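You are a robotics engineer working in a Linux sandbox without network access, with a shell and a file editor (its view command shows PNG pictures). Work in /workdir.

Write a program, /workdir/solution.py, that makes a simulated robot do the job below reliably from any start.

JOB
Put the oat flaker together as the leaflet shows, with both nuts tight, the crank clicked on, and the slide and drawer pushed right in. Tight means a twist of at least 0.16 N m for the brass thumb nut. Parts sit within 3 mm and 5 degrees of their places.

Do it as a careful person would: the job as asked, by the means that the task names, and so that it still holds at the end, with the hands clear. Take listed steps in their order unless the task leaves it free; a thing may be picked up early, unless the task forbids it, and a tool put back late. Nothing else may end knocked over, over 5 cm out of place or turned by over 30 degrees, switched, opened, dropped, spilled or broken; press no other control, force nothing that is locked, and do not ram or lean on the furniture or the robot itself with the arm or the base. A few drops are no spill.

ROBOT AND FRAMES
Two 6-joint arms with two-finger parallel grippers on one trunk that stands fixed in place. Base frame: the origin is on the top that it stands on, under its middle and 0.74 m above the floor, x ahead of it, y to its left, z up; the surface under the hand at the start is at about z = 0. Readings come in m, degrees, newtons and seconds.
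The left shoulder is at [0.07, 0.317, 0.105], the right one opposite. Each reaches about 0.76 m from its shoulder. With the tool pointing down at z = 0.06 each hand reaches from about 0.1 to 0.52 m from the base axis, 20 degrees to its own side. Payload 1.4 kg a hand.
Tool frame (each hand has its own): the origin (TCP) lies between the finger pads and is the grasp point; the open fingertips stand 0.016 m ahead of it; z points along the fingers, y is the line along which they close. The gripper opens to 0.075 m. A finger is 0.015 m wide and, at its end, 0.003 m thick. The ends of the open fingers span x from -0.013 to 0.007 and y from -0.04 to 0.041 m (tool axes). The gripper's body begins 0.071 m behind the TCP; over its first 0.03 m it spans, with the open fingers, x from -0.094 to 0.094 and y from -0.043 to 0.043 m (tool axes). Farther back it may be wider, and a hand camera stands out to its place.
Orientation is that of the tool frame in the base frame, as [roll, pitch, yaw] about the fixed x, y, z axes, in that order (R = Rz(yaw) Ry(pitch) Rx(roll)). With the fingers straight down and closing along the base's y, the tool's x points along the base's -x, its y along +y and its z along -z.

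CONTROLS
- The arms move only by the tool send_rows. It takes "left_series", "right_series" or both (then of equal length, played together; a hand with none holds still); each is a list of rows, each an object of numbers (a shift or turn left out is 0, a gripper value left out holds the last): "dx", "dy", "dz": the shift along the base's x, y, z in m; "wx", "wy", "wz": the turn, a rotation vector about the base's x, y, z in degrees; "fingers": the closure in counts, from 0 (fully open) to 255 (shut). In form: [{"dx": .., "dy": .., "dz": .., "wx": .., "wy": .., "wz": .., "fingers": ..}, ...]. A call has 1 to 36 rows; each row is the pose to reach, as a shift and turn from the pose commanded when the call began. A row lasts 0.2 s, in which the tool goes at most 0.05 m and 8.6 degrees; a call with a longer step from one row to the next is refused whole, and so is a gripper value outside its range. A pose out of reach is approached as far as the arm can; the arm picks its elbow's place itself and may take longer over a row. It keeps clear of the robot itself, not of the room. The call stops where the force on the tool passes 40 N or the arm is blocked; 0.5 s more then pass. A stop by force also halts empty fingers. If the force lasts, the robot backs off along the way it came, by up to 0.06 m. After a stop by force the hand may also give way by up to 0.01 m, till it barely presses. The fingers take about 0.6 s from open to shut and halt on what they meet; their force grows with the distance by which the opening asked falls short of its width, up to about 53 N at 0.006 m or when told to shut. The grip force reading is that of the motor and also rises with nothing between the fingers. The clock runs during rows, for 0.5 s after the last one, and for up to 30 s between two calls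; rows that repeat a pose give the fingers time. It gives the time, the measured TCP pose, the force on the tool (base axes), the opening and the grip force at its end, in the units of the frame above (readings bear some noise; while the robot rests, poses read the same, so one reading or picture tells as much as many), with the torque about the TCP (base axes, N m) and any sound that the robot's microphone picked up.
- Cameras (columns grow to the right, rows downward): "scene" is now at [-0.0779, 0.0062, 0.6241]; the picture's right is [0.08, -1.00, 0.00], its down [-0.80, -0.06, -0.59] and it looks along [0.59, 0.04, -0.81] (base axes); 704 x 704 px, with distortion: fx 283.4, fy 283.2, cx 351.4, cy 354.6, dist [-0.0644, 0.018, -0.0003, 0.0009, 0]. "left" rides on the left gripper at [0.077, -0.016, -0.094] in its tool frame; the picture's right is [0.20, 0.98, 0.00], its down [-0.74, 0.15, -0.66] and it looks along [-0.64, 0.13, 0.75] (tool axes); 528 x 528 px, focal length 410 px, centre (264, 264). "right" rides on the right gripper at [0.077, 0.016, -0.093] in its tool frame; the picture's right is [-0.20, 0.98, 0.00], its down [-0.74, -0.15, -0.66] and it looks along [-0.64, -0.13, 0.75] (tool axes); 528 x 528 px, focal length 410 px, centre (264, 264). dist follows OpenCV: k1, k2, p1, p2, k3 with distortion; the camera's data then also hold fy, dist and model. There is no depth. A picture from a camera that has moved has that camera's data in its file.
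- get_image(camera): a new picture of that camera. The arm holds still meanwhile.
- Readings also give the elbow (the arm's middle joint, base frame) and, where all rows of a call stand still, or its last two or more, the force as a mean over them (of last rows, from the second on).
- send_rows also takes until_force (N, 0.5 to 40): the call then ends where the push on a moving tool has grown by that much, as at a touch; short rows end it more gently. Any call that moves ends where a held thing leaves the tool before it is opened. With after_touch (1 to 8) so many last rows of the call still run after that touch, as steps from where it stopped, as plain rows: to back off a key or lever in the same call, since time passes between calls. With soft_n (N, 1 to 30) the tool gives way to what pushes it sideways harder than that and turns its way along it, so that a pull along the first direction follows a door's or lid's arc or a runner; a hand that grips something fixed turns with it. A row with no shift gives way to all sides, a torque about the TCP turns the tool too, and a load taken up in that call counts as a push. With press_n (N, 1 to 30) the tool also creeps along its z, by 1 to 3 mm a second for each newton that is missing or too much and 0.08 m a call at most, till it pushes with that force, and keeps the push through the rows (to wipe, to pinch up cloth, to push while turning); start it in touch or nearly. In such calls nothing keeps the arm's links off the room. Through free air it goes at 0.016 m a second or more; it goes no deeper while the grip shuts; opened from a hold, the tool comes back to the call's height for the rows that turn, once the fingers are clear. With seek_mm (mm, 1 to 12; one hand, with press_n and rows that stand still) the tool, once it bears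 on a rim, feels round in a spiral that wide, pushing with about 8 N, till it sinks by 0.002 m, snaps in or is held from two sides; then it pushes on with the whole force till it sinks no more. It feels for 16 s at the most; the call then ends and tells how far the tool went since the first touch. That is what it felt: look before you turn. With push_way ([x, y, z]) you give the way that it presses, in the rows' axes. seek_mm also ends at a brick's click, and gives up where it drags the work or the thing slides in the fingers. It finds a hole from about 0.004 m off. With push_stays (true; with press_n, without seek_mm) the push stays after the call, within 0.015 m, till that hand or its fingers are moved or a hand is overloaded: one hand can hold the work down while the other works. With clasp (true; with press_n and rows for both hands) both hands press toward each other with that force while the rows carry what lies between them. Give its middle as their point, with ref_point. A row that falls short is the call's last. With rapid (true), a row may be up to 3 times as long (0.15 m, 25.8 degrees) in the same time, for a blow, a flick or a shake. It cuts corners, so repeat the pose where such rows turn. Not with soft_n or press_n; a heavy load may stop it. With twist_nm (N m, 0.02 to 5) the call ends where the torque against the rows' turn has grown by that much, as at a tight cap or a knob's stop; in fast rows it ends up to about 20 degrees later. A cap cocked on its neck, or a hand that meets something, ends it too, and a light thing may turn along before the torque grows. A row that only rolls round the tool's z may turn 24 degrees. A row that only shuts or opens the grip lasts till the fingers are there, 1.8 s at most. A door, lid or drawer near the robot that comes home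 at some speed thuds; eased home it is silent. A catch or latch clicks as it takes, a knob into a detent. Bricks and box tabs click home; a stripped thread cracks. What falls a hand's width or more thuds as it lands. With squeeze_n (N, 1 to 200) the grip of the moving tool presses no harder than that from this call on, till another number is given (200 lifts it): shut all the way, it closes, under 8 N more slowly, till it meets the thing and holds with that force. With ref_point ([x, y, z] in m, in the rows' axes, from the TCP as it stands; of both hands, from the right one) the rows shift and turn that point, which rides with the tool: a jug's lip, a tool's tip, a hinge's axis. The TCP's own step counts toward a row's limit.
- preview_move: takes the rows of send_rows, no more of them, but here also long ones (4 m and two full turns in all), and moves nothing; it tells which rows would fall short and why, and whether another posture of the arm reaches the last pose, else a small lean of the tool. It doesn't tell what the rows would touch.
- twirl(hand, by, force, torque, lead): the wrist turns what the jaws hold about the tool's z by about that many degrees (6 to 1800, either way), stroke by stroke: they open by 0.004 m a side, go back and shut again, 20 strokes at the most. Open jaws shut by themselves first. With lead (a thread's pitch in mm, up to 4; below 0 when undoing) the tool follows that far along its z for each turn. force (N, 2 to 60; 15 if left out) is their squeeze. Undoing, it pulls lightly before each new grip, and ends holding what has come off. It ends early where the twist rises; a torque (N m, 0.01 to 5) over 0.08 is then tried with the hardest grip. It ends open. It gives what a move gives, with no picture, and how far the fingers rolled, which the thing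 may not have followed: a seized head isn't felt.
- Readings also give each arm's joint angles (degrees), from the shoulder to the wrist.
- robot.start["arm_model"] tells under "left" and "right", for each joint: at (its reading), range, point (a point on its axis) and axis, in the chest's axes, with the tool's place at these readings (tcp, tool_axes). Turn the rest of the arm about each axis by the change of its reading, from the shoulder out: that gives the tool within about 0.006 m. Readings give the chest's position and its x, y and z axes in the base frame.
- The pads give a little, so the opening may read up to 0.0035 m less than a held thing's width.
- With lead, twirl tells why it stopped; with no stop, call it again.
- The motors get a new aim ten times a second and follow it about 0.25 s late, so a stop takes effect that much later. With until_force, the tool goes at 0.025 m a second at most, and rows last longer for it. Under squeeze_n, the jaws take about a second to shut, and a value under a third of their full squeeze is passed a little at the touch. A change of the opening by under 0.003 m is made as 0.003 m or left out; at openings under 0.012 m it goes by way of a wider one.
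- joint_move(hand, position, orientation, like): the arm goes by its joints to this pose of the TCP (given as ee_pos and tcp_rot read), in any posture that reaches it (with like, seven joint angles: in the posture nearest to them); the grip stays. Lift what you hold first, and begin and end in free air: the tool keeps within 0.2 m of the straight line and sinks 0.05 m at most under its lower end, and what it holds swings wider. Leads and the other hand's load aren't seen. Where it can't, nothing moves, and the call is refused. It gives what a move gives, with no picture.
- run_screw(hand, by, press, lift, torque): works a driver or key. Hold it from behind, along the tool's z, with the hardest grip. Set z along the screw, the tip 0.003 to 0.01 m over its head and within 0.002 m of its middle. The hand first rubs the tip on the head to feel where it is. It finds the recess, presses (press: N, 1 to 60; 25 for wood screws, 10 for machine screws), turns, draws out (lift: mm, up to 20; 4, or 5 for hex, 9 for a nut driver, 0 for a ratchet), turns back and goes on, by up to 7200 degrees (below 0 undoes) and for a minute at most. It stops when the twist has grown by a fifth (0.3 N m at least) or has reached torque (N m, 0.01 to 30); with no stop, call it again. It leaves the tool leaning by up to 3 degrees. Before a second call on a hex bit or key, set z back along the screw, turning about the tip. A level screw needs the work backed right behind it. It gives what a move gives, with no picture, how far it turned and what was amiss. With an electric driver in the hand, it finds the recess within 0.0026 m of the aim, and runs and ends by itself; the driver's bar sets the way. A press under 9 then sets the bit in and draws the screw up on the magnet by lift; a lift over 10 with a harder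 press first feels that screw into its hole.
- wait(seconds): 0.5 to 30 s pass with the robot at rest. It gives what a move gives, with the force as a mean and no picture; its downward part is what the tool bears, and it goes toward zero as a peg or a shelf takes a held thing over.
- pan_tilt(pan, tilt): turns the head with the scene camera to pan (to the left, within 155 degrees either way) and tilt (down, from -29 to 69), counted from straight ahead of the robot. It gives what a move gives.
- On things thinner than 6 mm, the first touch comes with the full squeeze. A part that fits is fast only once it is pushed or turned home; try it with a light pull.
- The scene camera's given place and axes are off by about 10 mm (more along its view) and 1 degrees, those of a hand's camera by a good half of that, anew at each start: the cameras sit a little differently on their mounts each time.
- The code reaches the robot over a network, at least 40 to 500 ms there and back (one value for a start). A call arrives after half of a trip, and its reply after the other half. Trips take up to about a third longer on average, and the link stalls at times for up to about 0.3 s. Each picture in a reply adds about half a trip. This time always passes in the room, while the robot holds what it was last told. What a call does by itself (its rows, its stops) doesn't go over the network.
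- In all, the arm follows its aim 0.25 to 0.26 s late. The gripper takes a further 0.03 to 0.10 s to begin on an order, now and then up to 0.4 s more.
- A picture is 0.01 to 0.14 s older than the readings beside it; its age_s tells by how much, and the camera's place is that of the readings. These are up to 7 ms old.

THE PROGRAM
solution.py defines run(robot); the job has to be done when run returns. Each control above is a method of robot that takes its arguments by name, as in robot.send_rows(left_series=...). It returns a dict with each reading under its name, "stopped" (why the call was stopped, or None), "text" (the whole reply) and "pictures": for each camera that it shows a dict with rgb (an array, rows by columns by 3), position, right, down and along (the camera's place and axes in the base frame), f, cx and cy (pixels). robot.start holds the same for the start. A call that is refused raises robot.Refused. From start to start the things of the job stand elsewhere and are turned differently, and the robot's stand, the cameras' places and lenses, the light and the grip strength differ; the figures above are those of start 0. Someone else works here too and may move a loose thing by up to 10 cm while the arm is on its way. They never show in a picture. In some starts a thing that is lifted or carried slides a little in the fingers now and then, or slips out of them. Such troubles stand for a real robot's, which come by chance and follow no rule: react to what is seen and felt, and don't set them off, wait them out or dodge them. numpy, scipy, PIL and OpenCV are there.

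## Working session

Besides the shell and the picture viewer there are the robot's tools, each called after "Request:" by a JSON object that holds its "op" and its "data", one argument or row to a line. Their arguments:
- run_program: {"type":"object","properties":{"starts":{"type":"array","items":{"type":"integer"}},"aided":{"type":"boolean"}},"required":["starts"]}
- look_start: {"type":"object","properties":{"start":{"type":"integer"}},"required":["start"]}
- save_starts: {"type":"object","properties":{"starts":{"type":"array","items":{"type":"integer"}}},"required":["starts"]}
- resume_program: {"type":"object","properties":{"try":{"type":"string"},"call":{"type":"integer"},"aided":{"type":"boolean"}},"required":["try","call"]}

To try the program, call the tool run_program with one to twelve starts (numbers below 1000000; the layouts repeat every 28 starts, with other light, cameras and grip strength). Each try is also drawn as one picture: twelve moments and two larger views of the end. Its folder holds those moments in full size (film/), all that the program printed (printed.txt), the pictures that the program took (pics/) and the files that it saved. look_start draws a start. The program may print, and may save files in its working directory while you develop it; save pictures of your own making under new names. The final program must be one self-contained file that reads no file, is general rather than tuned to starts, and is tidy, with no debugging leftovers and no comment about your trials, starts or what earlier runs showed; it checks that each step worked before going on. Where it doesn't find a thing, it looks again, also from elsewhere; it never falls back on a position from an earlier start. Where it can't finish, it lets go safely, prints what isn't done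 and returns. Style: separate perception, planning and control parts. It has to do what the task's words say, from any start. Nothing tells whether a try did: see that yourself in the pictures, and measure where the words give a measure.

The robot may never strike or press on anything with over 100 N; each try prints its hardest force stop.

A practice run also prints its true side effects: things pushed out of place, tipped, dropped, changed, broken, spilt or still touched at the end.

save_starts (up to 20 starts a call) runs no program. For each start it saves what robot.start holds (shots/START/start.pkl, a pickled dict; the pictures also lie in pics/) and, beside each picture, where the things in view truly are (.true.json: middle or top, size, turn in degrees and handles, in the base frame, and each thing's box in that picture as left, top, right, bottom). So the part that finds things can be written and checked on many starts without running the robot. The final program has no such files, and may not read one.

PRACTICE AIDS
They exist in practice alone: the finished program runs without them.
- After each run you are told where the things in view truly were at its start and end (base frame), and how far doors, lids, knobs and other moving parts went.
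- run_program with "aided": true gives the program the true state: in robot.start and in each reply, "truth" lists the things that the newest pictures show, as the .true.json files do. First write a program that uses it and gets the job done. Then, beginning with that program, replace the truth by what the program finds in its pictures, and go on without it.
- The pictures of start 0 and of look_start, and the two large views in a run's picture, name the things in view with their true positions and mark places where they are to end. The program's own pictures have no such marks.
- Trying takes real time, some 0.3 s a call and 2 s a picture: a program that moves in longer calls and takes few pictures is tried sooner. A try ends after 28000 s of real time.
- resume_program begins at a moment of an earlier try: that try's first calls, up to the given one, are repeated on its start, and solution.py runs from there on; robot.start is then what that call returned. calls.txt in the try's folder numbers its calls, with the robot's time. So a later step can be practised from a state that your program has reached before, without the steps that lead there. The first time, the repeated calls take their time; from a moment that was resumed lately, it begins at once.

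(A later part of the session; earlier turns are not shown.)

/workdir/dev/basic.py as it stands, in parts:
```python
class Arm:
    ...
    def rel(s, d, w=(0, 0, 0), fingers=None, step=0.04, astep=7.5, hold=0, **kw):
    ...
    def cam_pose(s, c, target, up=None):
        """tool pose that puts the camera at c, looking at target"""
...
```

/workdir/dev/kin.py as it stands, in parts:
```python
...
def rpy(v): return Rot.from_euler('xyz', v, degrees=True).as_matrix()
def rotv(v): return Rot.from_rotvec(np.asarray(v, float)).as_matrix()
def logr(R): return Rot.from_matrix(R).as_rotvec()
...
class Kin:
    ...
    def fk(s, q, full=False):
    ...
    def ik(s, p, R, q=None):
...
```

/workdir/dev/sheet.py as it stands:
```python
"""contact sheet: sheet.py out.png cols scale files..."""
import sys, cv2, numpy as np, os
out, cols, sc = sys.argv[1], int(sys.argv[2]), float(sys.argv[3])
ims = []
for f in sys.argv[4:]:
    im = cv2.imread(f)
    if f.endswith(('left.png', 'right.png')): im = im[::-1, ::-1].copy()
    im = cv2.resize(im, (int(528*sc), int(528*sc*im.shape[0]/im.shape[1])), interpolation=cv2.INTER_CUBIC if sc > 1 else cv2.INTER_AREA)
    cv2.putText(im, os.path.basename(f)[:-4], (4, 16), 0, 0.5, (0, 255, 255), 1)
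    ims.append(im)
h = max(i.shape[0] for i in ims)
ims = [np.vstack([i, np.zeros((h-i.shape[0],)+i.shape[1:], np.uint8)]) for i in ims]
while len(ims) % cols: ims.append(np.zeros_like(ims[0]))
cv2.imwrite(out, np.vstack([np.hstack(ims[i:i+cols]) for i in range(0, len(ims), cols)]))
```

View /workdir/view/a.png

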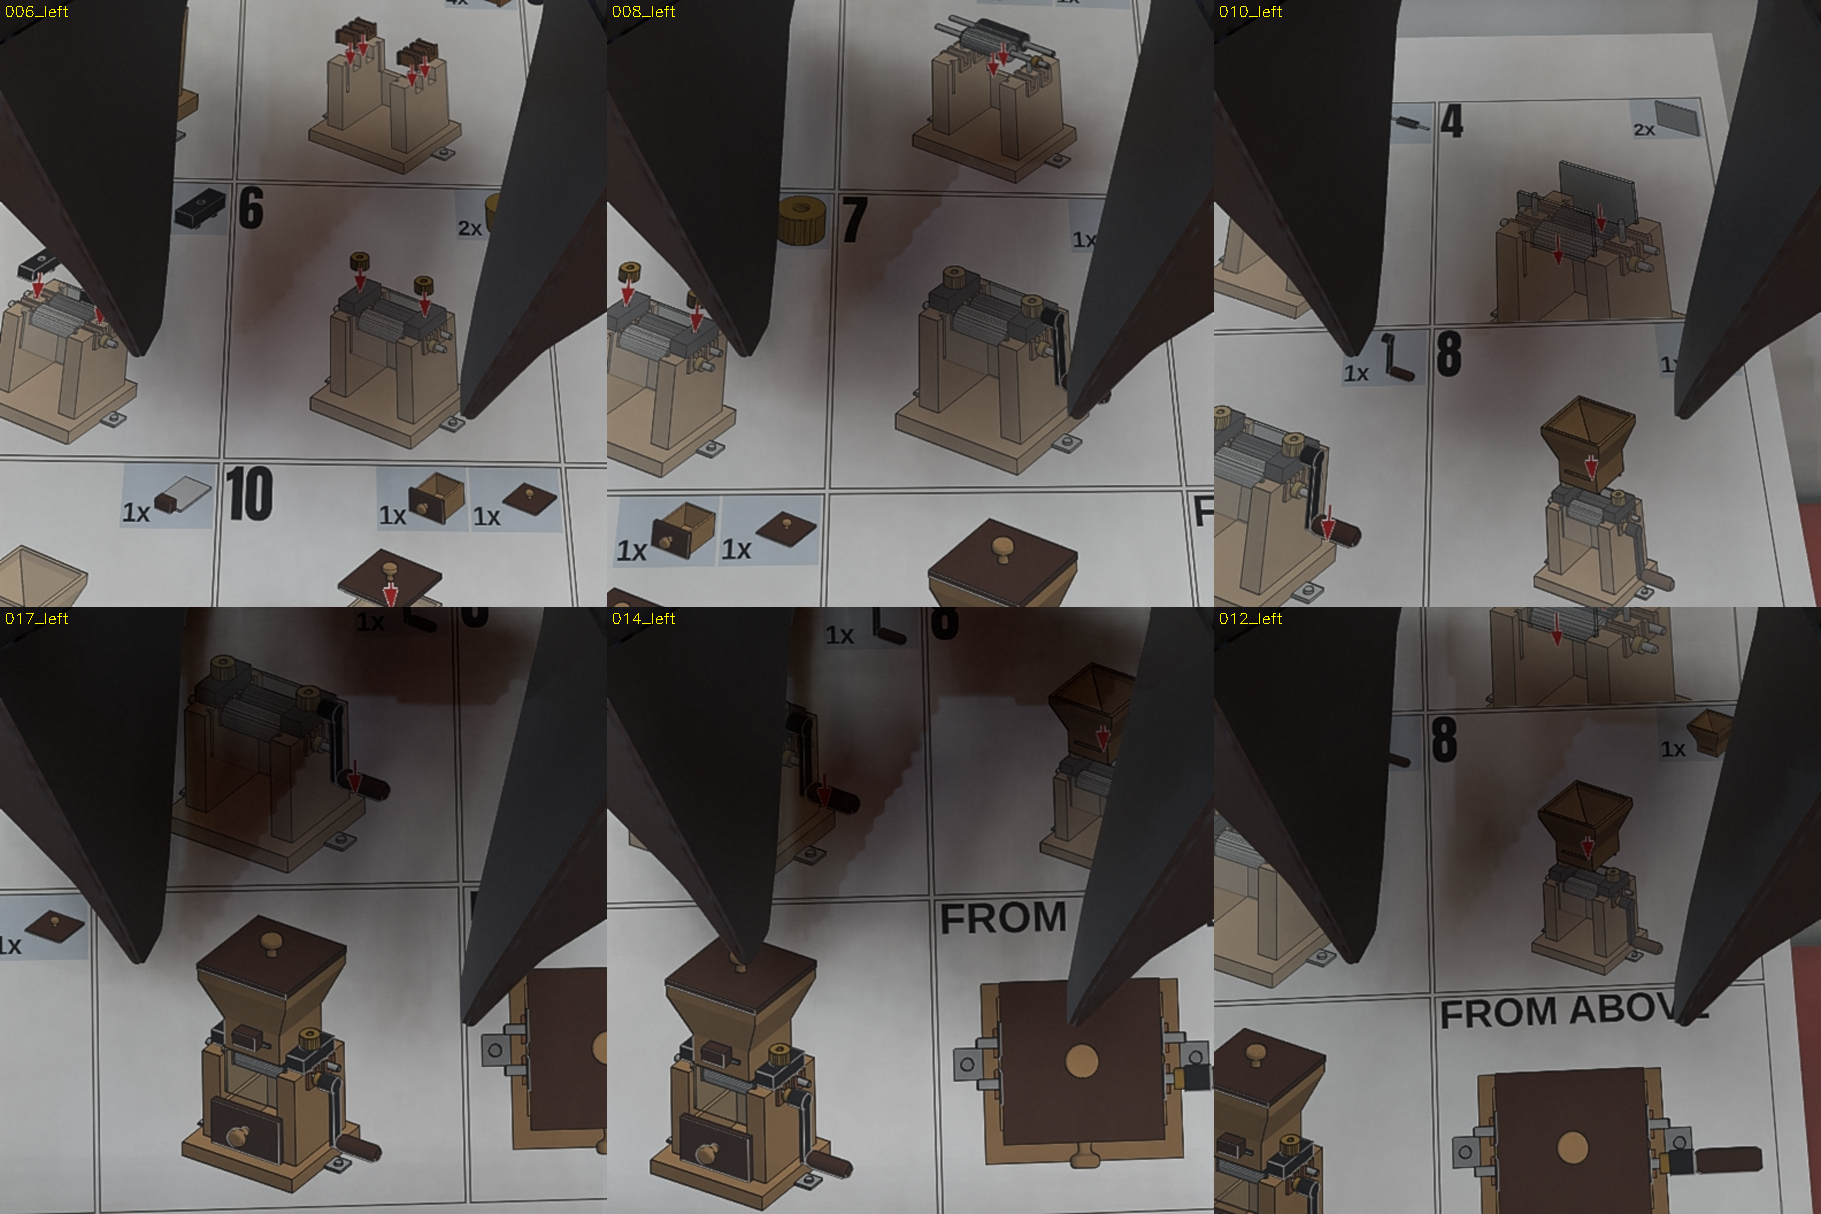

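```bash
cd /workdir && cat > dev/crop.py <<'EOF'
"""crop.py out cols size  file:x0,y0,w ... (coordinates in the picture as shown on sheets (hand pics turned by 180), gamma optional)"""
import sys, cv2, numpy as np, os
out, cols, size = sys.argv[1], int(sys.argv[2]), int(sys.argv[3])
ims = []
for a in sys.argv[4:]:
    f, b = a.split(':'); b = [float(v) for v in b.split(',')]
    im = cv2.imread(f)
    if f.endswith(('left.png', 'right.png')): im = im[::-1, ::-1].copy()
    x, y, w = map(int, b[:3])
    M = np.array([[size/w, 0, -x*size/w], [0, size/w, -y*size/w]])
    im = cv2.warpAffine(im, M, (size, size), flags=cv2.INTER_CUBIC)
    if len(b) > 3: im = (255*(im/255)**b[3]).astype(np.uint8)
    cv2.putText(im, os.path.basename(f)[:-4], (4, 16), 0, 0.5, (0, 255, 255), 1)
    ims.append(im)
while len(ims) % cols: ims.append(np.zeros_like(ims[0]))
cv2.imwrite(out, np.vstack([np.hstack(ims[i:i+cols]) for i in range(0, len(ims), cols)]))
EOF
P=runs/004_start0/pics; python3 dev/crop.py view/a.png 3 560 $P/006_left.png:240,0,180,0.6 $P/008_left.png:240,0,180,0.6 $P/010_left.png:230,120,180,0.6 $P/017_left.png:140,20,220,0.45 $P/017_left.png:130,260,270,0.6 $P/003_left.png:60,130,400,0.7
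```

```text
(no output)
```

View /workdir/view/a.png

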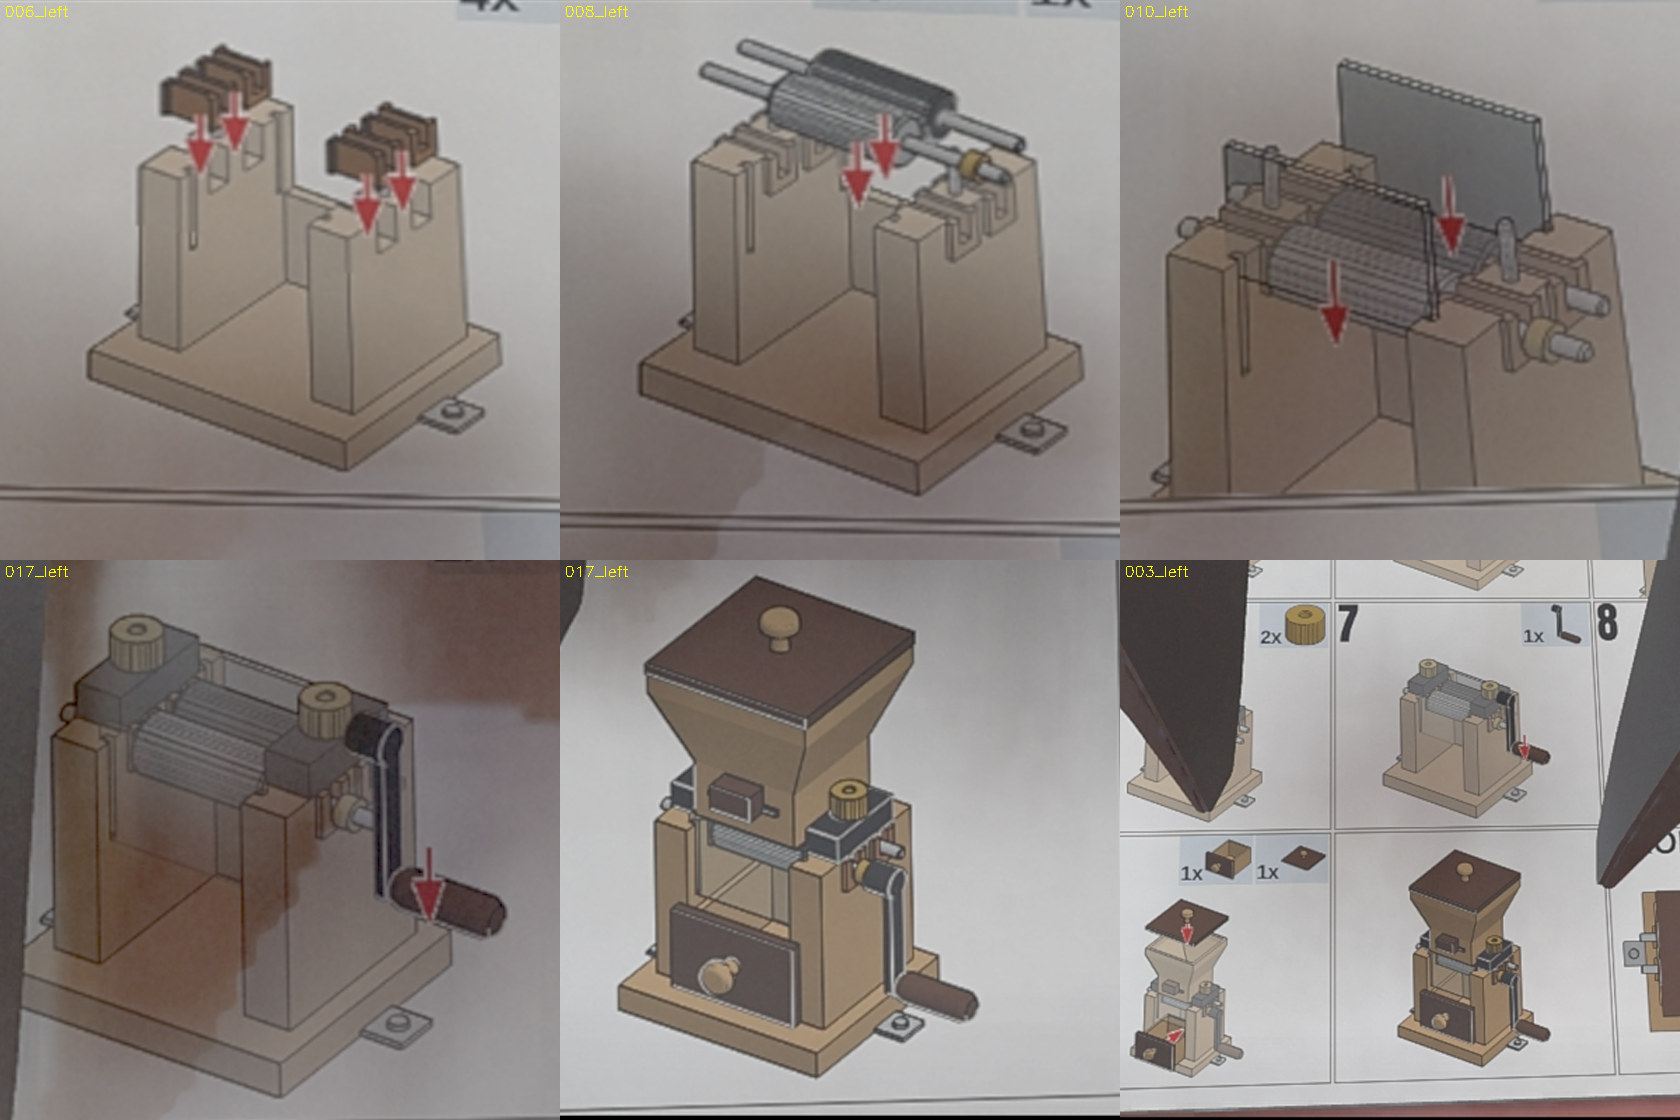

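```bash
cd /workdir && cat > dev/survey.py <<'EOF'
from kin import *
exec(open('/workdir/dev/basic.py').read())

def view_pose(A, target, dist, az, el, zmin=0.03, roll=None):
    """camera at dist from target, looking along azimuth az (deg), down by el"""
    a = np.array([np.cos(np.radians(az))*np.cos(np.radians(el)), np.sin(np.radians(az))*np.cos(np.radians(el)), -np.sin(np.radians(el))])
    c = np.array(target) - dist * a
    best = None
    h = np.array([np.cos(np.radians(az)), np.sin(np.radians(az)), 0.3])
    for ro in range(-180, 180, 15):
        up = rotv(a * np.radians(ro)) @ h
        p, R = A.cam_pose(c, target, up)
        q, m = A.kin.ik(p, R, np.radians([0, 25, 75, 60, 90, 0]))
        low = min((p + R @ np.array(v))[2] for v in [(0, .045, .016), (0, -.045, .016), (.094, .045, -.07), (-.094, .045, -.07), (.094, -.045, -.07), (-.094, -.045, -.07)])
        if m > 3 and low > zmin:
            sc = abs(ro)
            if best is None or sc < best[0]: best = (sc, p, R, q)
    return best

def jgo(A, q1):
    """joint-interpolated move, given as rows"""
    q0 = np.radians(np.array(A.last[A.side + '_joint angles'])[[0, 1, 3, 4, 5, 6]])
    p0, R0 = A.kin.fk(q0)
    n = 2
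    while True:
        P = [A.kin.fk(q0 + (q1 - q0) * i / n) for i in range(n + 1)]
        if max(max(np.linalg.norm(a[0] - b[0]) / .045, np.degrees(np.linalg.norm(logr(a[1] @ b[1].T))) / 8) for a, b in zip(P, P[1:])) < 1: break
        n += 1
    rows = [dict(zip(['dx', 'dy', 'dz', 'wx', 'wy', 'wz'], map(float, np.r_[p - p0, np.degrees(logr(R @ R0.T))]))) for p, R in P[1:]]
    A.last = A.r.send_rows(**{A.side + '_series': rows})

def look(A, name, *a, **k):
    b = view_pose(A, *a, **k)
    if b is None: print('no view', name, a); return
    try:
        jgo(A, b[3])
    except A.r.Refused as e:
        print('refused', e); return
    r = A.r.get_image(camera=A.side)
    print(name, a, A.last['t'], A.last['stopped'], np.round(A.p - b[1], 4))
EOF
python3 - <<'EOF'
import pickle,numpy as np,cv2
d=pickle.load(open('/workdir/shots/0/start.pkl','rb'));p=d['pictures']['scene']
K=np.array([[p['f'],0,p['cx']],[0,p['fy'],p['cy']],[0,0,1]])
def bp(u,v,z):
    x,y=cv2.undistortPoints(np.array([[[u,v]]],float),K,p['dist'])[0,0]
    a=p['right']*x+p['down']*y+p['along']; return p['position']+a*(z-p['position'][2])/a[2]
for u,v,z in [(690,632,0),(918,645,0),(725,498,.13),(880,508,.13),(1015,500,0.01),(980,560,0.01)]:
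    print(bp(120+u/3.5,180+v/3.5,z))
EOF
cat > solution.py <<'EOF'
import sys; sys.path.insert(0,'/workdir/dev')
from survey import *
def run(robot):
    L = Arm(robot, 'left'); R = Arm(robot, 'right')
    L.rel([0,0,0.08],[0,-15,0]); R.rel([0,0,0.08],[0,-20,0])
    F=(0.36,0.035,0.08)
    look(L,'frame',F,0.27,-60,45,zmin=0.15)
    look(L,'frame',F,0.24,-60,60,zmin=0.15)
    look(L,'frame',F,0.24,-90,35,zmin=0.15)
    look(L,'frame',F,0.24,-20,35,zmin=0.15)
    look(L,'frame',F,0.24,0,45,zmin=0.15)
    look(L,'frame',F,0.26,-130,45,zmin=0.15)
    look(L,'frame',F,0.26,-10,80,zmin=0.15)
    look(L,'roller',(0.41,0.27,0.02),0.22,0,45,zmin=0.06)
    look(L,'roller',(0.39,0.19,0.02),0.16,-30,45,zmin=0.05)
    look(L,'roller',(0.41,0.27,0.02),0.22,-90,60,zmin=0.06)
    look(L,'clamp',(0.296,0.317,0.012),0.17,0,45,zmin=0.04)
    look(L,'clamp',(0.296,0.317,0.012),0.17,-30,25,zmin=0.04)
    look(L,'bush',(0.25,0.19,0.011),0.15,-81,40,zmin=0.03)
    look(L,'bush',(0.25,0.19,0.011),0.15,-30,45,zmin=0.03)
    look(L,'bush',(0.25,0.19,0.011),0.15,9,45,zmin=0.03)
    L.rel([0,0,0.1])
    look(L,'guard',(0.245,0.427,0.035),0.2,0,45,zmin=0.08)
    look(L,'guard',(0.245,0.427,0.035),0.2,60,45,zmin=0.08)
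    L.rel([0,0,0.05])
    look(R,'frame',F,0.27,60,45,zmin=0.15)
    look(R,'frame',F,0.24,90,35,zmin=0.15)
    look(R,'frame',F,0.24,20,35,zmin=0.15)
    look(R,'hopper',(0.539,0.021,0.056),0.25,60,40,zmin=0.14)
    look(R,'hopper',(0.539,0.021,0.056),0.25,100,30,zmin=0.14)
    look(R,'crank',(0.44,-0.11,0.01),0.2,50,45,zmin=0.05)
    look(R,'crank',(0.42,-0.11,0.01),0.16,90,35,zmin=0.03)
    look(R,'crank',(0.44,-0.11,0.01),0.16,0,45,zmin=0.03)
    look(R,'slide',(0.234,-0.181,0.009),0.18,0,45,zmin=0.04)
    look(R,'slide',(0.234,-0.181,0.009),0.18,90,45,zmin=0.04)
    look(R,'nut',(0.139,-0.115,0.008),0.15,70,45,zmin=0.03)
    R.rel([0,0,0.1])
    look(R,'drawer',(0.227,-0.362,0.029),0.22,0,45,zmin=0.08)
    look(R,'drawer',(0.227,-0.362,0.029),0.22,60,45,zmin=0.08)
    look(R,'lid',(0.536,-0.271,0.02),0.2,0,25,zmin=0.06)
EOF
```

```text
[3.51762537e-01 1.31215977e-01 1.11022302e-16]
[ 0.35286977 -0.04379996  0.        ]
[0.37371495 0.09785945 0.13      ]
[ 0.37247684 -0.00679694  0.13      ]
[ 0.49968694 -0.12275282  0.01      ]
[ 0.43210576 -0.09159101  0.01      ]
```

Request:
{"op": "run_program", "data": {
  "starts": [0]
}}

```text
start 0: the program ran to its end; ended at 27 s after 17 calls; force stops 1, the hardest at 42 N; side effects: none; picture: runs/005_start0/film.png
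truly, at the start (base frame, m): bronze bush middle [0.239, 0.005, 0.011], turned -32.0 degrees; bronze bush middle [0.336, 0.433, 0.011], turned -167.0 degrees; bronze bush middle [0.25, 0.19, 0.011], turned -81.0 degrees; bronze bush middle [0.273, 0.601, 0.011], turned -26.0 degrees; long roller middle [0.386, 0.261, 0.024], turned -168.0 degrees; short roller middle [0.446, 0.28, 0.024], turned 12.0 degrees; clear guard middle [0.22, 0.431, 0.035], turned -99.0 degrees; bearing clamp middle [0.472, 0.466, 0.012], turned -42.0 degrees; clear guard middle [0.267, 0.423, 0.035], turned -99.0 degrees; bearing clamp middle [0.296, 0.317, 0.012], turned 73.0 degrees; oat hopper middle [0.539, 0.021, 0.056], turned -166.0 degrees; feed slide middle [0.234, -0.181, 0.009], turned 147.0 degrees; hopper lid middle [0.536, -0.271, 0.02], turned -86.0 degrees; flake drawer middle [0.227, -0.362, 0.029], turned 21.0 degrees; brass thumb nut middle [0.119, -0.019, 0.008], turned 84.0 degrees; brass thumb nut middle [0.139, -0.115, 0.008], turned 13.0 degrees
truly, at the end (base frame, m): bronze bush middle [0.239, 0.005, 0.011], turned -32.0 degrees; bronze bush middle [0.336, 0.433, 0.011], turned -167.0 degrees; bronze bush middle [0.25, 0.19, 0.011], turned -81.0 degrees; bronze bush middle [0.273, 0.601, 0.011], turned -26.0 degrees; long roller middle [0.386, 0.261, 0.024], turned -168.0 degrees; short roller middle [0.446, 0.28, 0.024], turned 12.0 degrees; clear guard middle [0.22, 0.431, 0.035], turned -99.0 degrees; bearing clamp middle [0.472, 0.466, 0.012], turned -42.0 degrees; clear guard middle [0.267, 0.423, 0.035], turned -99.0 degrees; bearing clamp middle [0.296, 0.317, 0.012], turned 73.0 degrees; oat hopper middle [0.539, 0.021, 0.056], turned -166.0 degrees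; feed slide middle [0.234, -0.181, 0.009], turned 147.0 degrees; hopper lid middle [0.536, -0.271, 0.02], turned -86.0 degrees; flake drawer middle [0.227, -0.362, 0.029], turned 21.0 degrees; brass thumb nut middle [0.119, -0.019, 0.008], turned 84.0 degrees; brass thumb nut middle [0.139, -0.115, 0.008], turned 13.0 degrees
frame ((0.36, 0.035, 0.08), 0.27, -60, 45) 5.6 None [ 0.0014 -0.0026  0.0044]
frame ((0.36, 0.035, 0.08), 0.24, -60, 60) 7.5 None [-0.0028  0.0052  0.0003]
no view frame ((0.36, 0.035, 0.08), 0.24, -90, 35)
no view frame ((0.36, 0.035, 0.08), 0.24, -20, 35)
no view frame ((0.36, 0.035, 0.08), 0.24, 0, 45)
no view frame ((0.36, 0.035, 0.08), 0.26, -130, 45)
frame ((0.36, 0.035, 0.08), 0.26, -10, 80) 12.9 None [ 0.0007 -0.0009 -0.0009]
roller ((0.41, 0.27, 0.02), 0.22, 0, 45) 15.9 stopped in row 10 (left hand): the force on the tool passed its limit at 42 N (the readings are from after the stop); the commanded pose is now the measured one [ 0.0293 -0.1421  0.0604]
no view roller ((0.39, 0.19, 0.02), 0.16, -30, 45)
roller ((0.41, 0.27, 0.02), 0.22, -90, 60) 19.7 None [-0.0025  0.0075 -0.0084]
no view clamp ((0.296, 0.317, 0.012), 0.17, 0, 45)
no view clamp ((0.296, 0.317, 0.012), 0.17, -30, 25)
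no view bush ((0.25, 0.19, 0.011), 0.15, -81, 40)
no view bush ((0.25, 0.19, 0.011), 0.15, -30, 45)
no view bush ((0.25, 0.19, 0.011), 0.15, 9, 45)
no view guard ((0.245, 0.427, 0.035), 0.2, 0, 45)
no view guard ((0.245, 0.427, 0.035), 0.2, 60, 45)
frame ((0.36, 0.035, 0.08), 0.27, 60, 45) 25.4 None [-0.0008 -0.0007  0.003 ]
no view frame ((0.36, 0.035, 0.08), 0.24, 90, 35)
no view frame ((0.36, 0.035, 0.08), 0.24, 20, 35)
no view hopper ((0.539, 0.021, 0.056), 0.25, 60, 40)
no view hopper ((0.539, 0.021, 0.056), 0.25, 100, 30)
no view crank ((0.44, -0.11, 0.01), 0.2, 50, 45)
no view crank ((0.42, -0.11, 0.01), 0.16, 90, 35)
no view crank ((0.44, -0.11, 0.01), 0.16, 0, 45)
no view slide ((0.234, -0.181, 0.009), 0.18, 0, 45)
no view slide ((0.234, -0.181, 0.009), 0.18, 90, 45)
no view nut ((0.139, -0.115, 0.008), 0.15, 70, 45)
no view drawer ((0.227, -0.362, 0.029), 0.22, 0, 45)
no view drawer ((0.227, -0.362, 0.029), 0.22, 60, 45)
no view lid ((0.536, -0.271, 0.02), 0.2, 0, 25)
```

```bash
cd /workdir; D=$(ls -d runs/* | tail -1); cat $D/printed.txt; ls $D/pics/*.png | xargs -n1 basename | tr '\n' ' '
```

```text
frame ((0.36, 0.035, 0.08), 0.27, -60, 45) 5.6 None [ 0.0014 -0.0026  0.0044]
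frame ((0.36, 0.035, 0.08), 0.24, -60, 60) 7.5 None [-0.0028  0.0052  0.0003]
no view frame ((0.36, 0.035, 0.08), 0.24, -90, 35)
no view frame ((0.36, 0.035, 0.08), 0.24, -20, 35)
no view frame ((0.36, 0.035, 0.08), 0.24, 0, 45)
no view frame ((0.36, 0.035, 0.08), 0.26, -130, 45)
frame ((0.36, 0.035, 0.08), 0.26, -10, 80) 12.9 None [ 0.0007 -0.0009 -0.0009]
roller ((0.41, 0.27, 0.02), 0.22, 0, 45) 15.9 stopped in row 10 (left hand): the force on the tool passed its limit at 42 N (the readings are from after the stop); the commanded pose is now the measured one [ 0.0293 -0.1421  0.0604]
no view roller ((0.39, 0.19, 0.02), 0.16, -30, 45)
roller ((0.41, 0.27, 0.02), 0.22, -90, 60) 19.7 None [-0.0025  0.0075 -0.0084]
no view clamp ((0.296, 0.317, 0.012), 0.17, 0, 45)
no view clamp ((0.296, 0.317, 0.012), 0.17, -30, 25)
no view bush ((0.25, 0.19, 0.011), 0.15, -81, 40)
no view bush ((0.25, 0.19, 0.011), 0.15, -30, 45)
no view bush ((0.25, 0.19, 0.011), 0.15, 9, 45)
no view guard ((0.245, 0.427, 0.035), 0.2, 0, 45)
no view guard ((0.245, 0.427, 0.035), 0.2, 60, 45)
frame ((0.36, 0.035, 0.08), 0.27, 60, 45) 25.4 None [-0.0008 -0.0007  0.003 ]
no view frame ((0.36, 0.035, 0.08), 0.24, 90, 35)
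no view frame ((0.36, 0.035, 0.08), 0.24, 20, 35)
no view hopper ((0.539, 0.021, 0.056), 0.25, 60, 40)
no view hopper ((0.539, 0.021, 0.056), 0.25, 100, 30)
no view crank ((0.44, -0.11, 0.01), 0.2, 50, 45)
no view crank ((0.42, -0.11, 0.01), 0.16, 90, 35)
no view crank ((0.44, -0.11, 0.01), 0.16, 0, 45)
no view slide ((0.234, -0.181, 0.009), 0.18, 0, 45)
no view slide ((0.234, -0.181, 0.009), 0.18, 90, 45)
no view nut ((0.139, -0.115, 0.008), 0.15, 70, 45)
no view drawer ((0.227, -0.362, 0.029), 0.22, 0, 45)
no view drawer ((0.227, -0.362, 0.029), 0.22, 60, 45)
no view lid ((0.536, -0.271, 0.02), 0.2, 0, 25)
000_left.png 000_right.png 000_scene.png 005_left.png 007_left.png 010_left.png 012_left.png 015_left.png 020_right.png 
```

```bash
cd /workdir; P=runs/005_start0/pics; python3 dev/sheet.py view/a.png 3 1.1 $P/005_left.png $P/007_left.png $P/010_left.png $P/012_left.png $P/015_left.png $P/020_right.png
```

```text
(no output)
```

View /workdir/view/a.png

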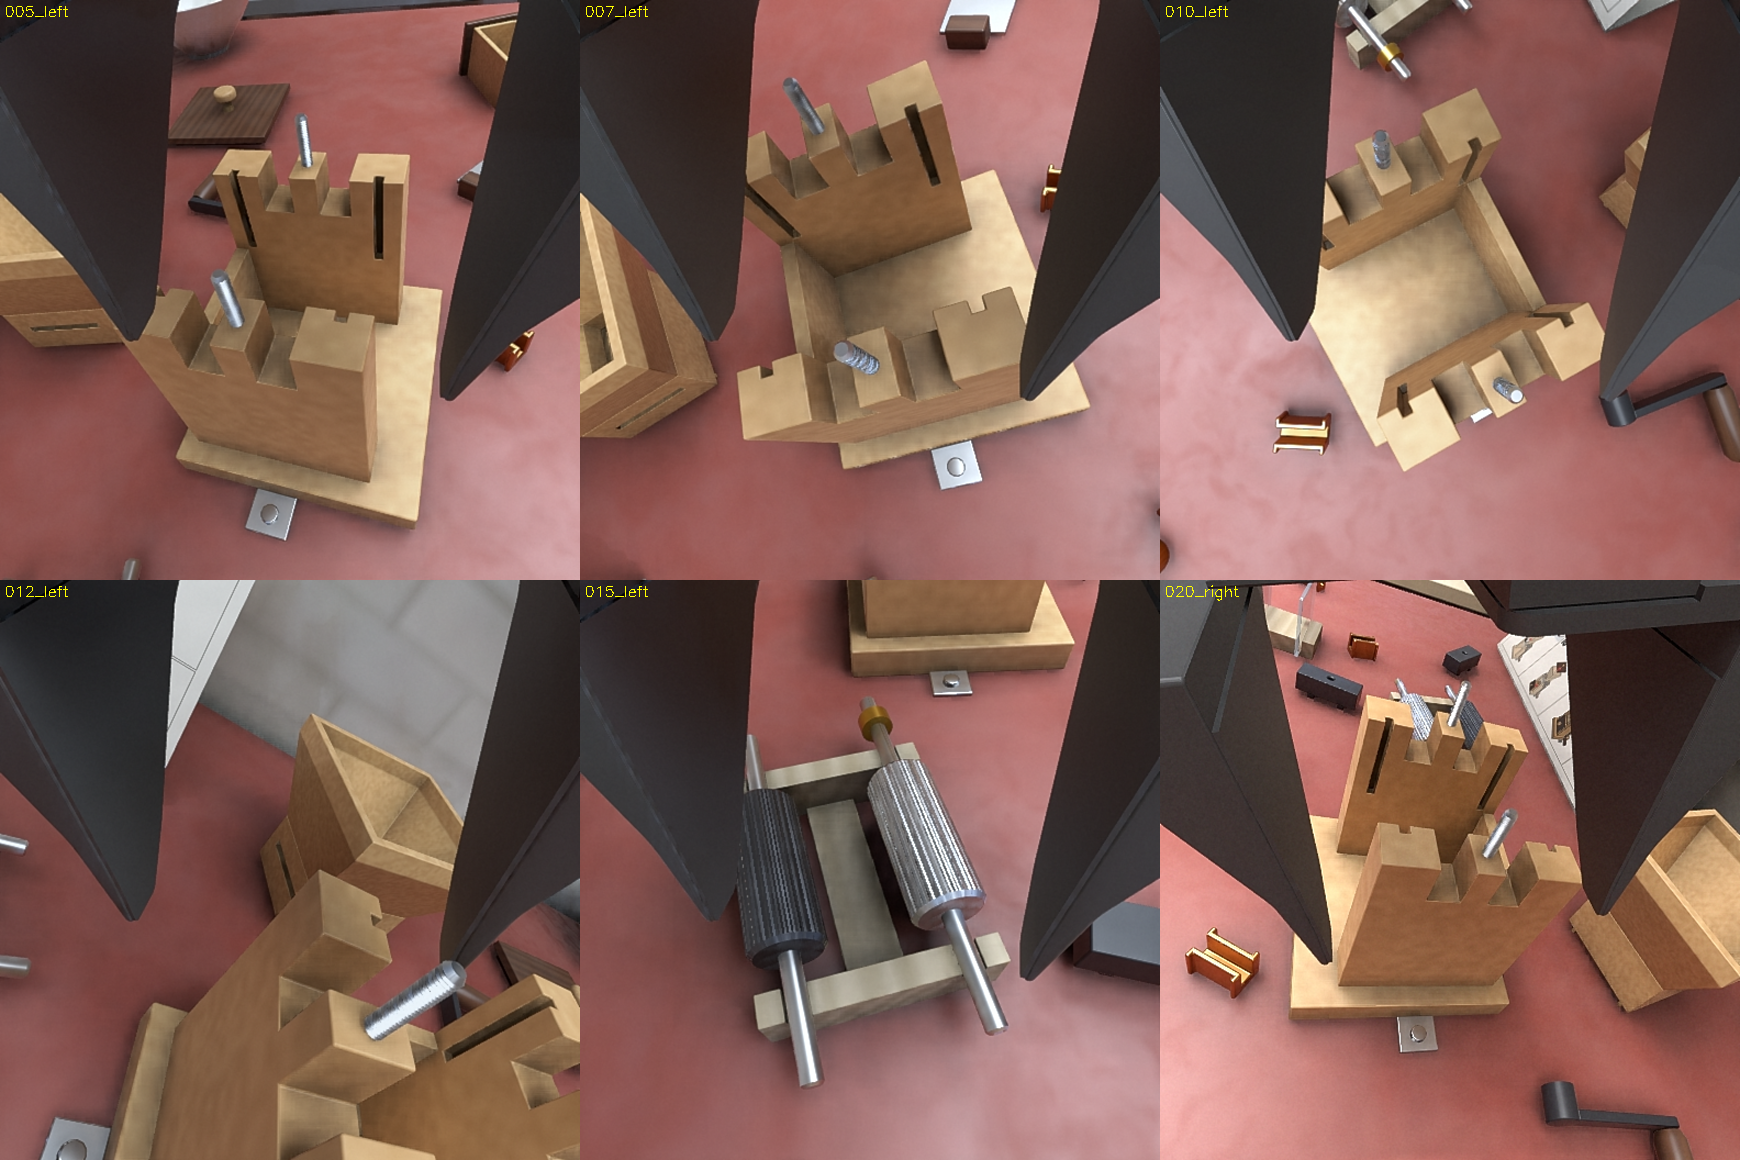

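```bash
cd /workdir && cat > /tmp/t.py <<'EOF'
import sys; sys.path.insert(0,'/workdir/dev')
from kin import *
import pickle
np.set_printoptions(precision=4,suppress=True)
for s in [0,1,5]:
  d=pickle.load(open(f'/workdir/shots/{s}/start.pkl','rb'))
  for side in ['left','right']:
    K=Kin(d['arm_model'][side],np.array(d['chest position']))
    p,R,pts,axs=K.fk(np.radians([0,0,90,90,90,0]),True)
    print(side,p,R.ravel());
    if s==0: print(pts); print(axs)
    pic=d['pictures'][side]; Rt=rpy(d[side+'_tcp_rot'])
    print(' cam',Rt.T@(pic['position']-d[side+'_ee_pos']),Rt.T@pic['right'],Rt.T@pic['along'],pic['f'])
print([ (round(pickle.load(open(f'/workdir/shots/{s}/start.pkl','rb'))['pictures']['left']['f'],1),pickle.load(open(f'/workdir/shots/{s}/start.pkl','rb'))['pictures']['scene']['f']) for s in range(10)])
EOF
python3 /tmp/t.py
```

```text
left [0.281  0.3    0.1887] [-1.     -0.0001 -0.     -0.      1.     -0.     -0.     -0.     -1.    ]
[[0.06   0.2999 0.0641]
 [0.08   0.2998 0.105 ]
 [0.08   0.2998 0.369 ]
 [0.325  0.2999 0.429 ]
 [0.3645 0.2999 0.355 ]
 [0.325  0.2999 0.3197]]
[[ 0.      0.     -1.    ]
 [-0.0001  1.      0.    ]
 [-0.0001  1.      0.    ]
 [-0.0001  1.      0.    ]
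 [ 1.      0.     -0.    ]
 [ 0.      0.      1.    ]]
 cam [ 0.0781 -0.0167 -0.093 ] [0.2021 0.9794 0.001 ] [-0.6417  0.1317  0.7556] 409.7
right [ 0.2809 -0.3001  0.1887] [-1.      0.     -0.      0.      1.     -0.      0.     -0.0001 -1.    ]
[[ 0.06   -0.3001  0.0641]
 [ 0.08   -0.3001  0.105 ]
 [ 0.0799 -0.3     0.369 ]
 [ 0.3249 -0.3001  0.429 ]
 [ 0.3645 -0.3002  0.355 ]
 [ 0.325  -0.3001  0.3197]]
[[ 0.      0.      1.    ]
 [ 0.0001  1.      0.    ]
 [ 0.0001  1.      0.    ]
 [ 0.0001  1.     -0.    ]
 [-1.      0.0001 -0.    ]
 [-0.     -0.     -1.    ]]
 cam [ 0.0777  0.0163 -0.0933] [-0.2025  0.9793  0.0009] [-0.6423 -0.1335  0.7547] 409.7
left [0.2811 0.3001 0.1888] [-1.      0.0001  0.      0.      1.     -0.0001 -0.     -0.0001 -1.    ]
 cam [ 0.0763 -0.0169 -0.0931] [ 0.2035  0.979  -0.0006] [-0.6426  0.134   0.7544] 409.7
right [ 0.2811 -0.2999  0.1888] [-1.     -0.     -0.0001  0.      1.      0.      0.0002  0.     -1.    ]
 cam [ 0.0766  0.0152 -0.092 ] [-0.2015  0.9795 -0.0003] [-0.6435 -0.1322  0.754 ] 409.7
left [0.2809 0.2999 0.1887] [-1.      0.     -0.     -0.0001  1.     -0.      0.     -0.     -1.    ]
 cam [ 0.0788 -0.0153 -0.0926] [ 0.2033  0.9792 -0.0006] [-0.6425  0.134   0.7544] 409.7
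right [ 0.2809 -0.3001  0.1886] [-1.      0.     -0.0001  0.      1.      0.      0.0001 -0.     -1.    ]
 cam [ 0.0769  0.0163 -0.0932] [-0.202   0.9794 -0.0009] [-0.6432 -0.132   0.7542] 409.7
[(409.7, 283.4), (409.7, 321.2), (409.7, 377.7), (409.7, 311.2), (409.7, 331.9), (409.7, 317.0), (409.7, 323.9), (409.7, 326.6), (409.7, 310.5), (409.7, 386.3)]
```

```bash
mkdir -p /workdir/src && cd /workdir && cat > src/a_geometry.py <<'EOF'
import itertools

import cv2
import numpy as np
from scipy import ndimage
from scipy.spatial.transform import Rotation

# =====================================================================================
# Geometry.  Poses are 4x4 matrices, lengths are metres and angles are degrees.
# =====================================================================================

MM = 0.001
X, Y, Z = np.eye(3)


def pose(position=(0, 0, 0), rotation=None):
    T = np.eye(4)
    T[:3, 3] = position
    if rotation is not None:
        T[:3, :3] = rotation
    return T


def shift(x=0.0, y=0.0, z=0.0):
    return pose((x, y, z))


def turn(axis, degrees):
    return pose(rotation=cv2.Rodrigues(np.asarray(axis, float) * np.radians(degrees))[0])


def flat_pose(x, y, yaw, z=0.0):
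    return shift(x, y, z) @ turn(Z, yaw)


def inverse(T):
    return pose(-T[:3, :3].T @ T[:3, 3], T[:3, :3].T)


def apply(T, points):
    return np.asarray(points, float) @ T[:3, :3].T + T[:3, 3]


def yaw_of(T):
    return np.degrees(np.arctan2(T[1, 0], T[0, 0]))


def wrap(angle, period=360.0):
    return (angle + period / 2) % period - period / 2


def norm(v):
    return float(np.linalg.norm(v))


def unit(v):
    return np.asarray(v, float) / max(norm(v), 1e-12)


def rotation_vector(R):
    return np.degrees(Rotation.from_matrix(R[:3, :3]).as_rotvec())


def difference(A, B):
    """Shift and rotation vector that take pose A to pose B, in the axes they are given in."""
    return np.r_[B[:3, 3] - A[:3, 3], rotation_vector(B[:3, :3] @ A[:3, :3].T)]


def displaced(T, step):
    """Pose T after a shift and a turn about its own origin, as given by difference()."""
    return pose(T[:3, 3] + step[:3], turn(step[3:], 1.0)[:3, :3] @ T[:3, :3])


def lifted(T, height):
    return shift(z=height) @ T


def between(A, B, step=0.01, step_angle=3.0):
    """Poses on the straight way from A to B, without A."""
    d = difference(A, B)
    n = max(1, int(np.ceil(max(norm(d[:3]) / step, norm(d[3:]) / step_angle))))
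    return [displaced(A, d * i / n) for i in range(1, n + 1)]


FINGERS_DOWN = turn(Y, 180)
EOF
cat > src/e_kinematics.py <<'EOF'
# =====================================================================================
# Planning: kinematics and collision-free paths
# =====================================================================================


class Kinematics:
    """Closed-form model of one arm.  Joint rows are [base, shoulder, elbow, pitch, yaw, roll]."""

    SHOULDER = np.array([0.02, 0.105])
    UPPER, FORE, FORE_BEND, WRIST = 0.264, float(np.hypot(0.245, 0.06)), 13.761, 0.074
    TCP_FROM_WRIST = np.array([0.044, 0.0, 0.1663])

    def __init__(self, model):
        self.base = np.array([*model["point"][0][:2], 0.0])
        self.sign = np.array([np.sign(model["axis"][0][2]), 1, 1, 1, 1, np.sign(model["axis"][0][2])])
        limits = np.array(model["range"], float)[[0, 1, 3, 4, 5, 6]] * self.sign[:, None]
        self.low, self.high = limits.min(1), limits.max(1)

    def solve(self, poses):
        """Joint angles for tool poses, and how many degrees each solution is within the limits."""
        T = np.asarray(poses).reshape(-1, 4, 4)
        tx, tz = T[:, :3, 0], T[:, :3, 2]
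        wrist = T[:, :3, 3] - T[:, :3, :3] @ self.TCP_FROM_WRIST - self.base
        azimuth = np.arctan2(wrist[:, 1], wrist[:, 0])
        out = np.stack([np.cos(azimuth), np.sin(azimuth), 0 * azimuth], 1)
        side = np.cross(Z, out)
        lean = np.arctan2((tz * out).sum(1), tz[:, 2]) % (2 * np.pi)
        r = np.hypot(wrist[:, 0], wrist[:, 1]) - self.WRIST * np.sin(lean) - self.SHOULDER[0]
        h = wrist[:, 2] - self.WRIST * np.cos(lean) - self.SHOULDER[1]
        cosine = (r * r + h * h - self.UPPER ** 2 - self.FORE ** 2) / (2 * self.UPPER * self.FORE)
        bend = np.arccos(np.clip(cosine, -1, 1))
        shoulder = np.arctan2(r, h) - np.arctan2(self.FORE * np.sin(bend), self.UPPER + self.FORE * np.cos(bend))
        hinge = out * np.cos(lean)[:, None] - Z * np.sin(lean)[:, None]
        roll = np.arctan2((np.cross(hinge, tx) * tz).sum(1), (hinge * tx).sum(1))
        q = np.degrees(np.stack([azimuth, shoulder, bend, lean - shoulder - bend,
                                 np.arccos(np.clip((tz * side).sum(1), -1, 1)), roll], 1))
        q += [0, 0, self.FORE_BEND, -self.FORE_BEND, 0, 0]
        margin = np.minimum(q - self.low, self.high - q).min(1)
        margin = np.minimum(margin, (0.965 - cosine) * 100)
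        return q, margin

    def chain(self, joints):
        """Tool poses, and the shoulder, elbow, pitch joint and wrist points, for rows of joints."""
        a = np.radians(np.asarray(joints, float).reshape(-1, 6))
        out = np.stack([np.cos(a[:, 0]), np.sin(a[:, 0]), 0 * a[:, 0]], 1)
        side = np.cross(Z, out)

        def link(angle):
            return out * np.sin(angle)[:, None] + Z * np.cos(angle)[:, None]

        lean = a[:, 1:4].sum(1)
        shoulder = self.base + out * self.SHOULDER[0] + Z * self.SHOULDER[1]
        elbow = shoulder + self.UPPER * link(a[:, 1])
        pitch = elbow + self.FORE * link(a[:, 1] + a[:, 2] - np.radians(self.FORE_BEND))
        wrist = pitch + self.WRIST * link(lean)
        tz = link(lean) * np.sin(a[:, 4:5]) + side * np.cos(a[:, 4:5])
        hinge = link(lean + np.pi / 2)
        tx = hinge * np.cos(a[:, 5:6]) + np.cross(tz, hinge) * np.sin(a[:, 5:6])
        T = np.tile(np.eye(4), (len(a), 1, 1))
        T[:, :3, :3] = np.stack([tx, np.cross(tz, tx), tz], 2)
        T[:, :3, 3] = wrist + T[:, :3, :3] @ self.TCP_FROM_WRIST
        return T, np.stack([shoulder, elbow, pitch, wrist], 1)
EOF
cat > /tmp/t.py <<'EOF'
import pickle
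for f in ['a_geometry','e_kinematics']: exec(open(f'/workdir/src/{f}.py').read())
np.set_printoptions(precision=4,suppress=True)
d=pickle.load(open(f'/workdir/shots/0/start.pkl','rb'))
for side in ['left','right']:
    K=Kinematics(d['arm_model'][side])
    T=pose(d[side+'_ee_pos'],Rotation.from_euler('xyz',d[side+'_tcp_rot'],degrees=True).as_matrix())
    q,m=K.solve(T); print(q,m,d[side+'_joint angles'],K.low,K.high)
    print(difference(K.chain(q)[0][0],T))
K=Kinematics(d['arm_model']['left'])
T=pose([0.515, 0.3476, 0.1612],Rotation.from_euler('xyz',[173.5, 28.1, 166.3],degrees=True).as_matrix())
print(K.solve(T),[-5.3, 24.9, 0.0, 67.9, 58.5, 87.4, -16.7]);print(difference(K.chain(K.solve(T)[0])[0][0],T))
EOF
python3 /tmp/t.py
```

```text
[[60.1665 22.0714 81.9168 75.5559 89.3899 59.9708]] [12.4441] [-60.1, 22.1, 0.0, 81.9, 75.6, 90.6, -60.0] [-173.  -88.    2.  -88.    2. -118.] [148. 118. 175.  88. 178. 118.]
[ 0.  0. -0. -0.  0.  0.]
[[ 0.4532 26.2089 73.4792 81.908  89.5846  0.553 ]] [6.092] [0.4, 26.2, 0.0, 73.5, 81.9, 89.6, 0.5] [-148.  -88.    2.  -88.    2. -118.] [173. 118. 175.  88. 178. 118.]
[ 0.  0. -0. -0.  0.  0.]
(array([[ 5.3372, 24.9457, 67.7912, 58.5899, 92.6157, 16.7403]]), array([29.4101])) [-5.3, 24.9, 0.0, 67.9, 58.5, 87.4, -16.7]
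[ 0.  0.  0. -0. -0. -0.]
```

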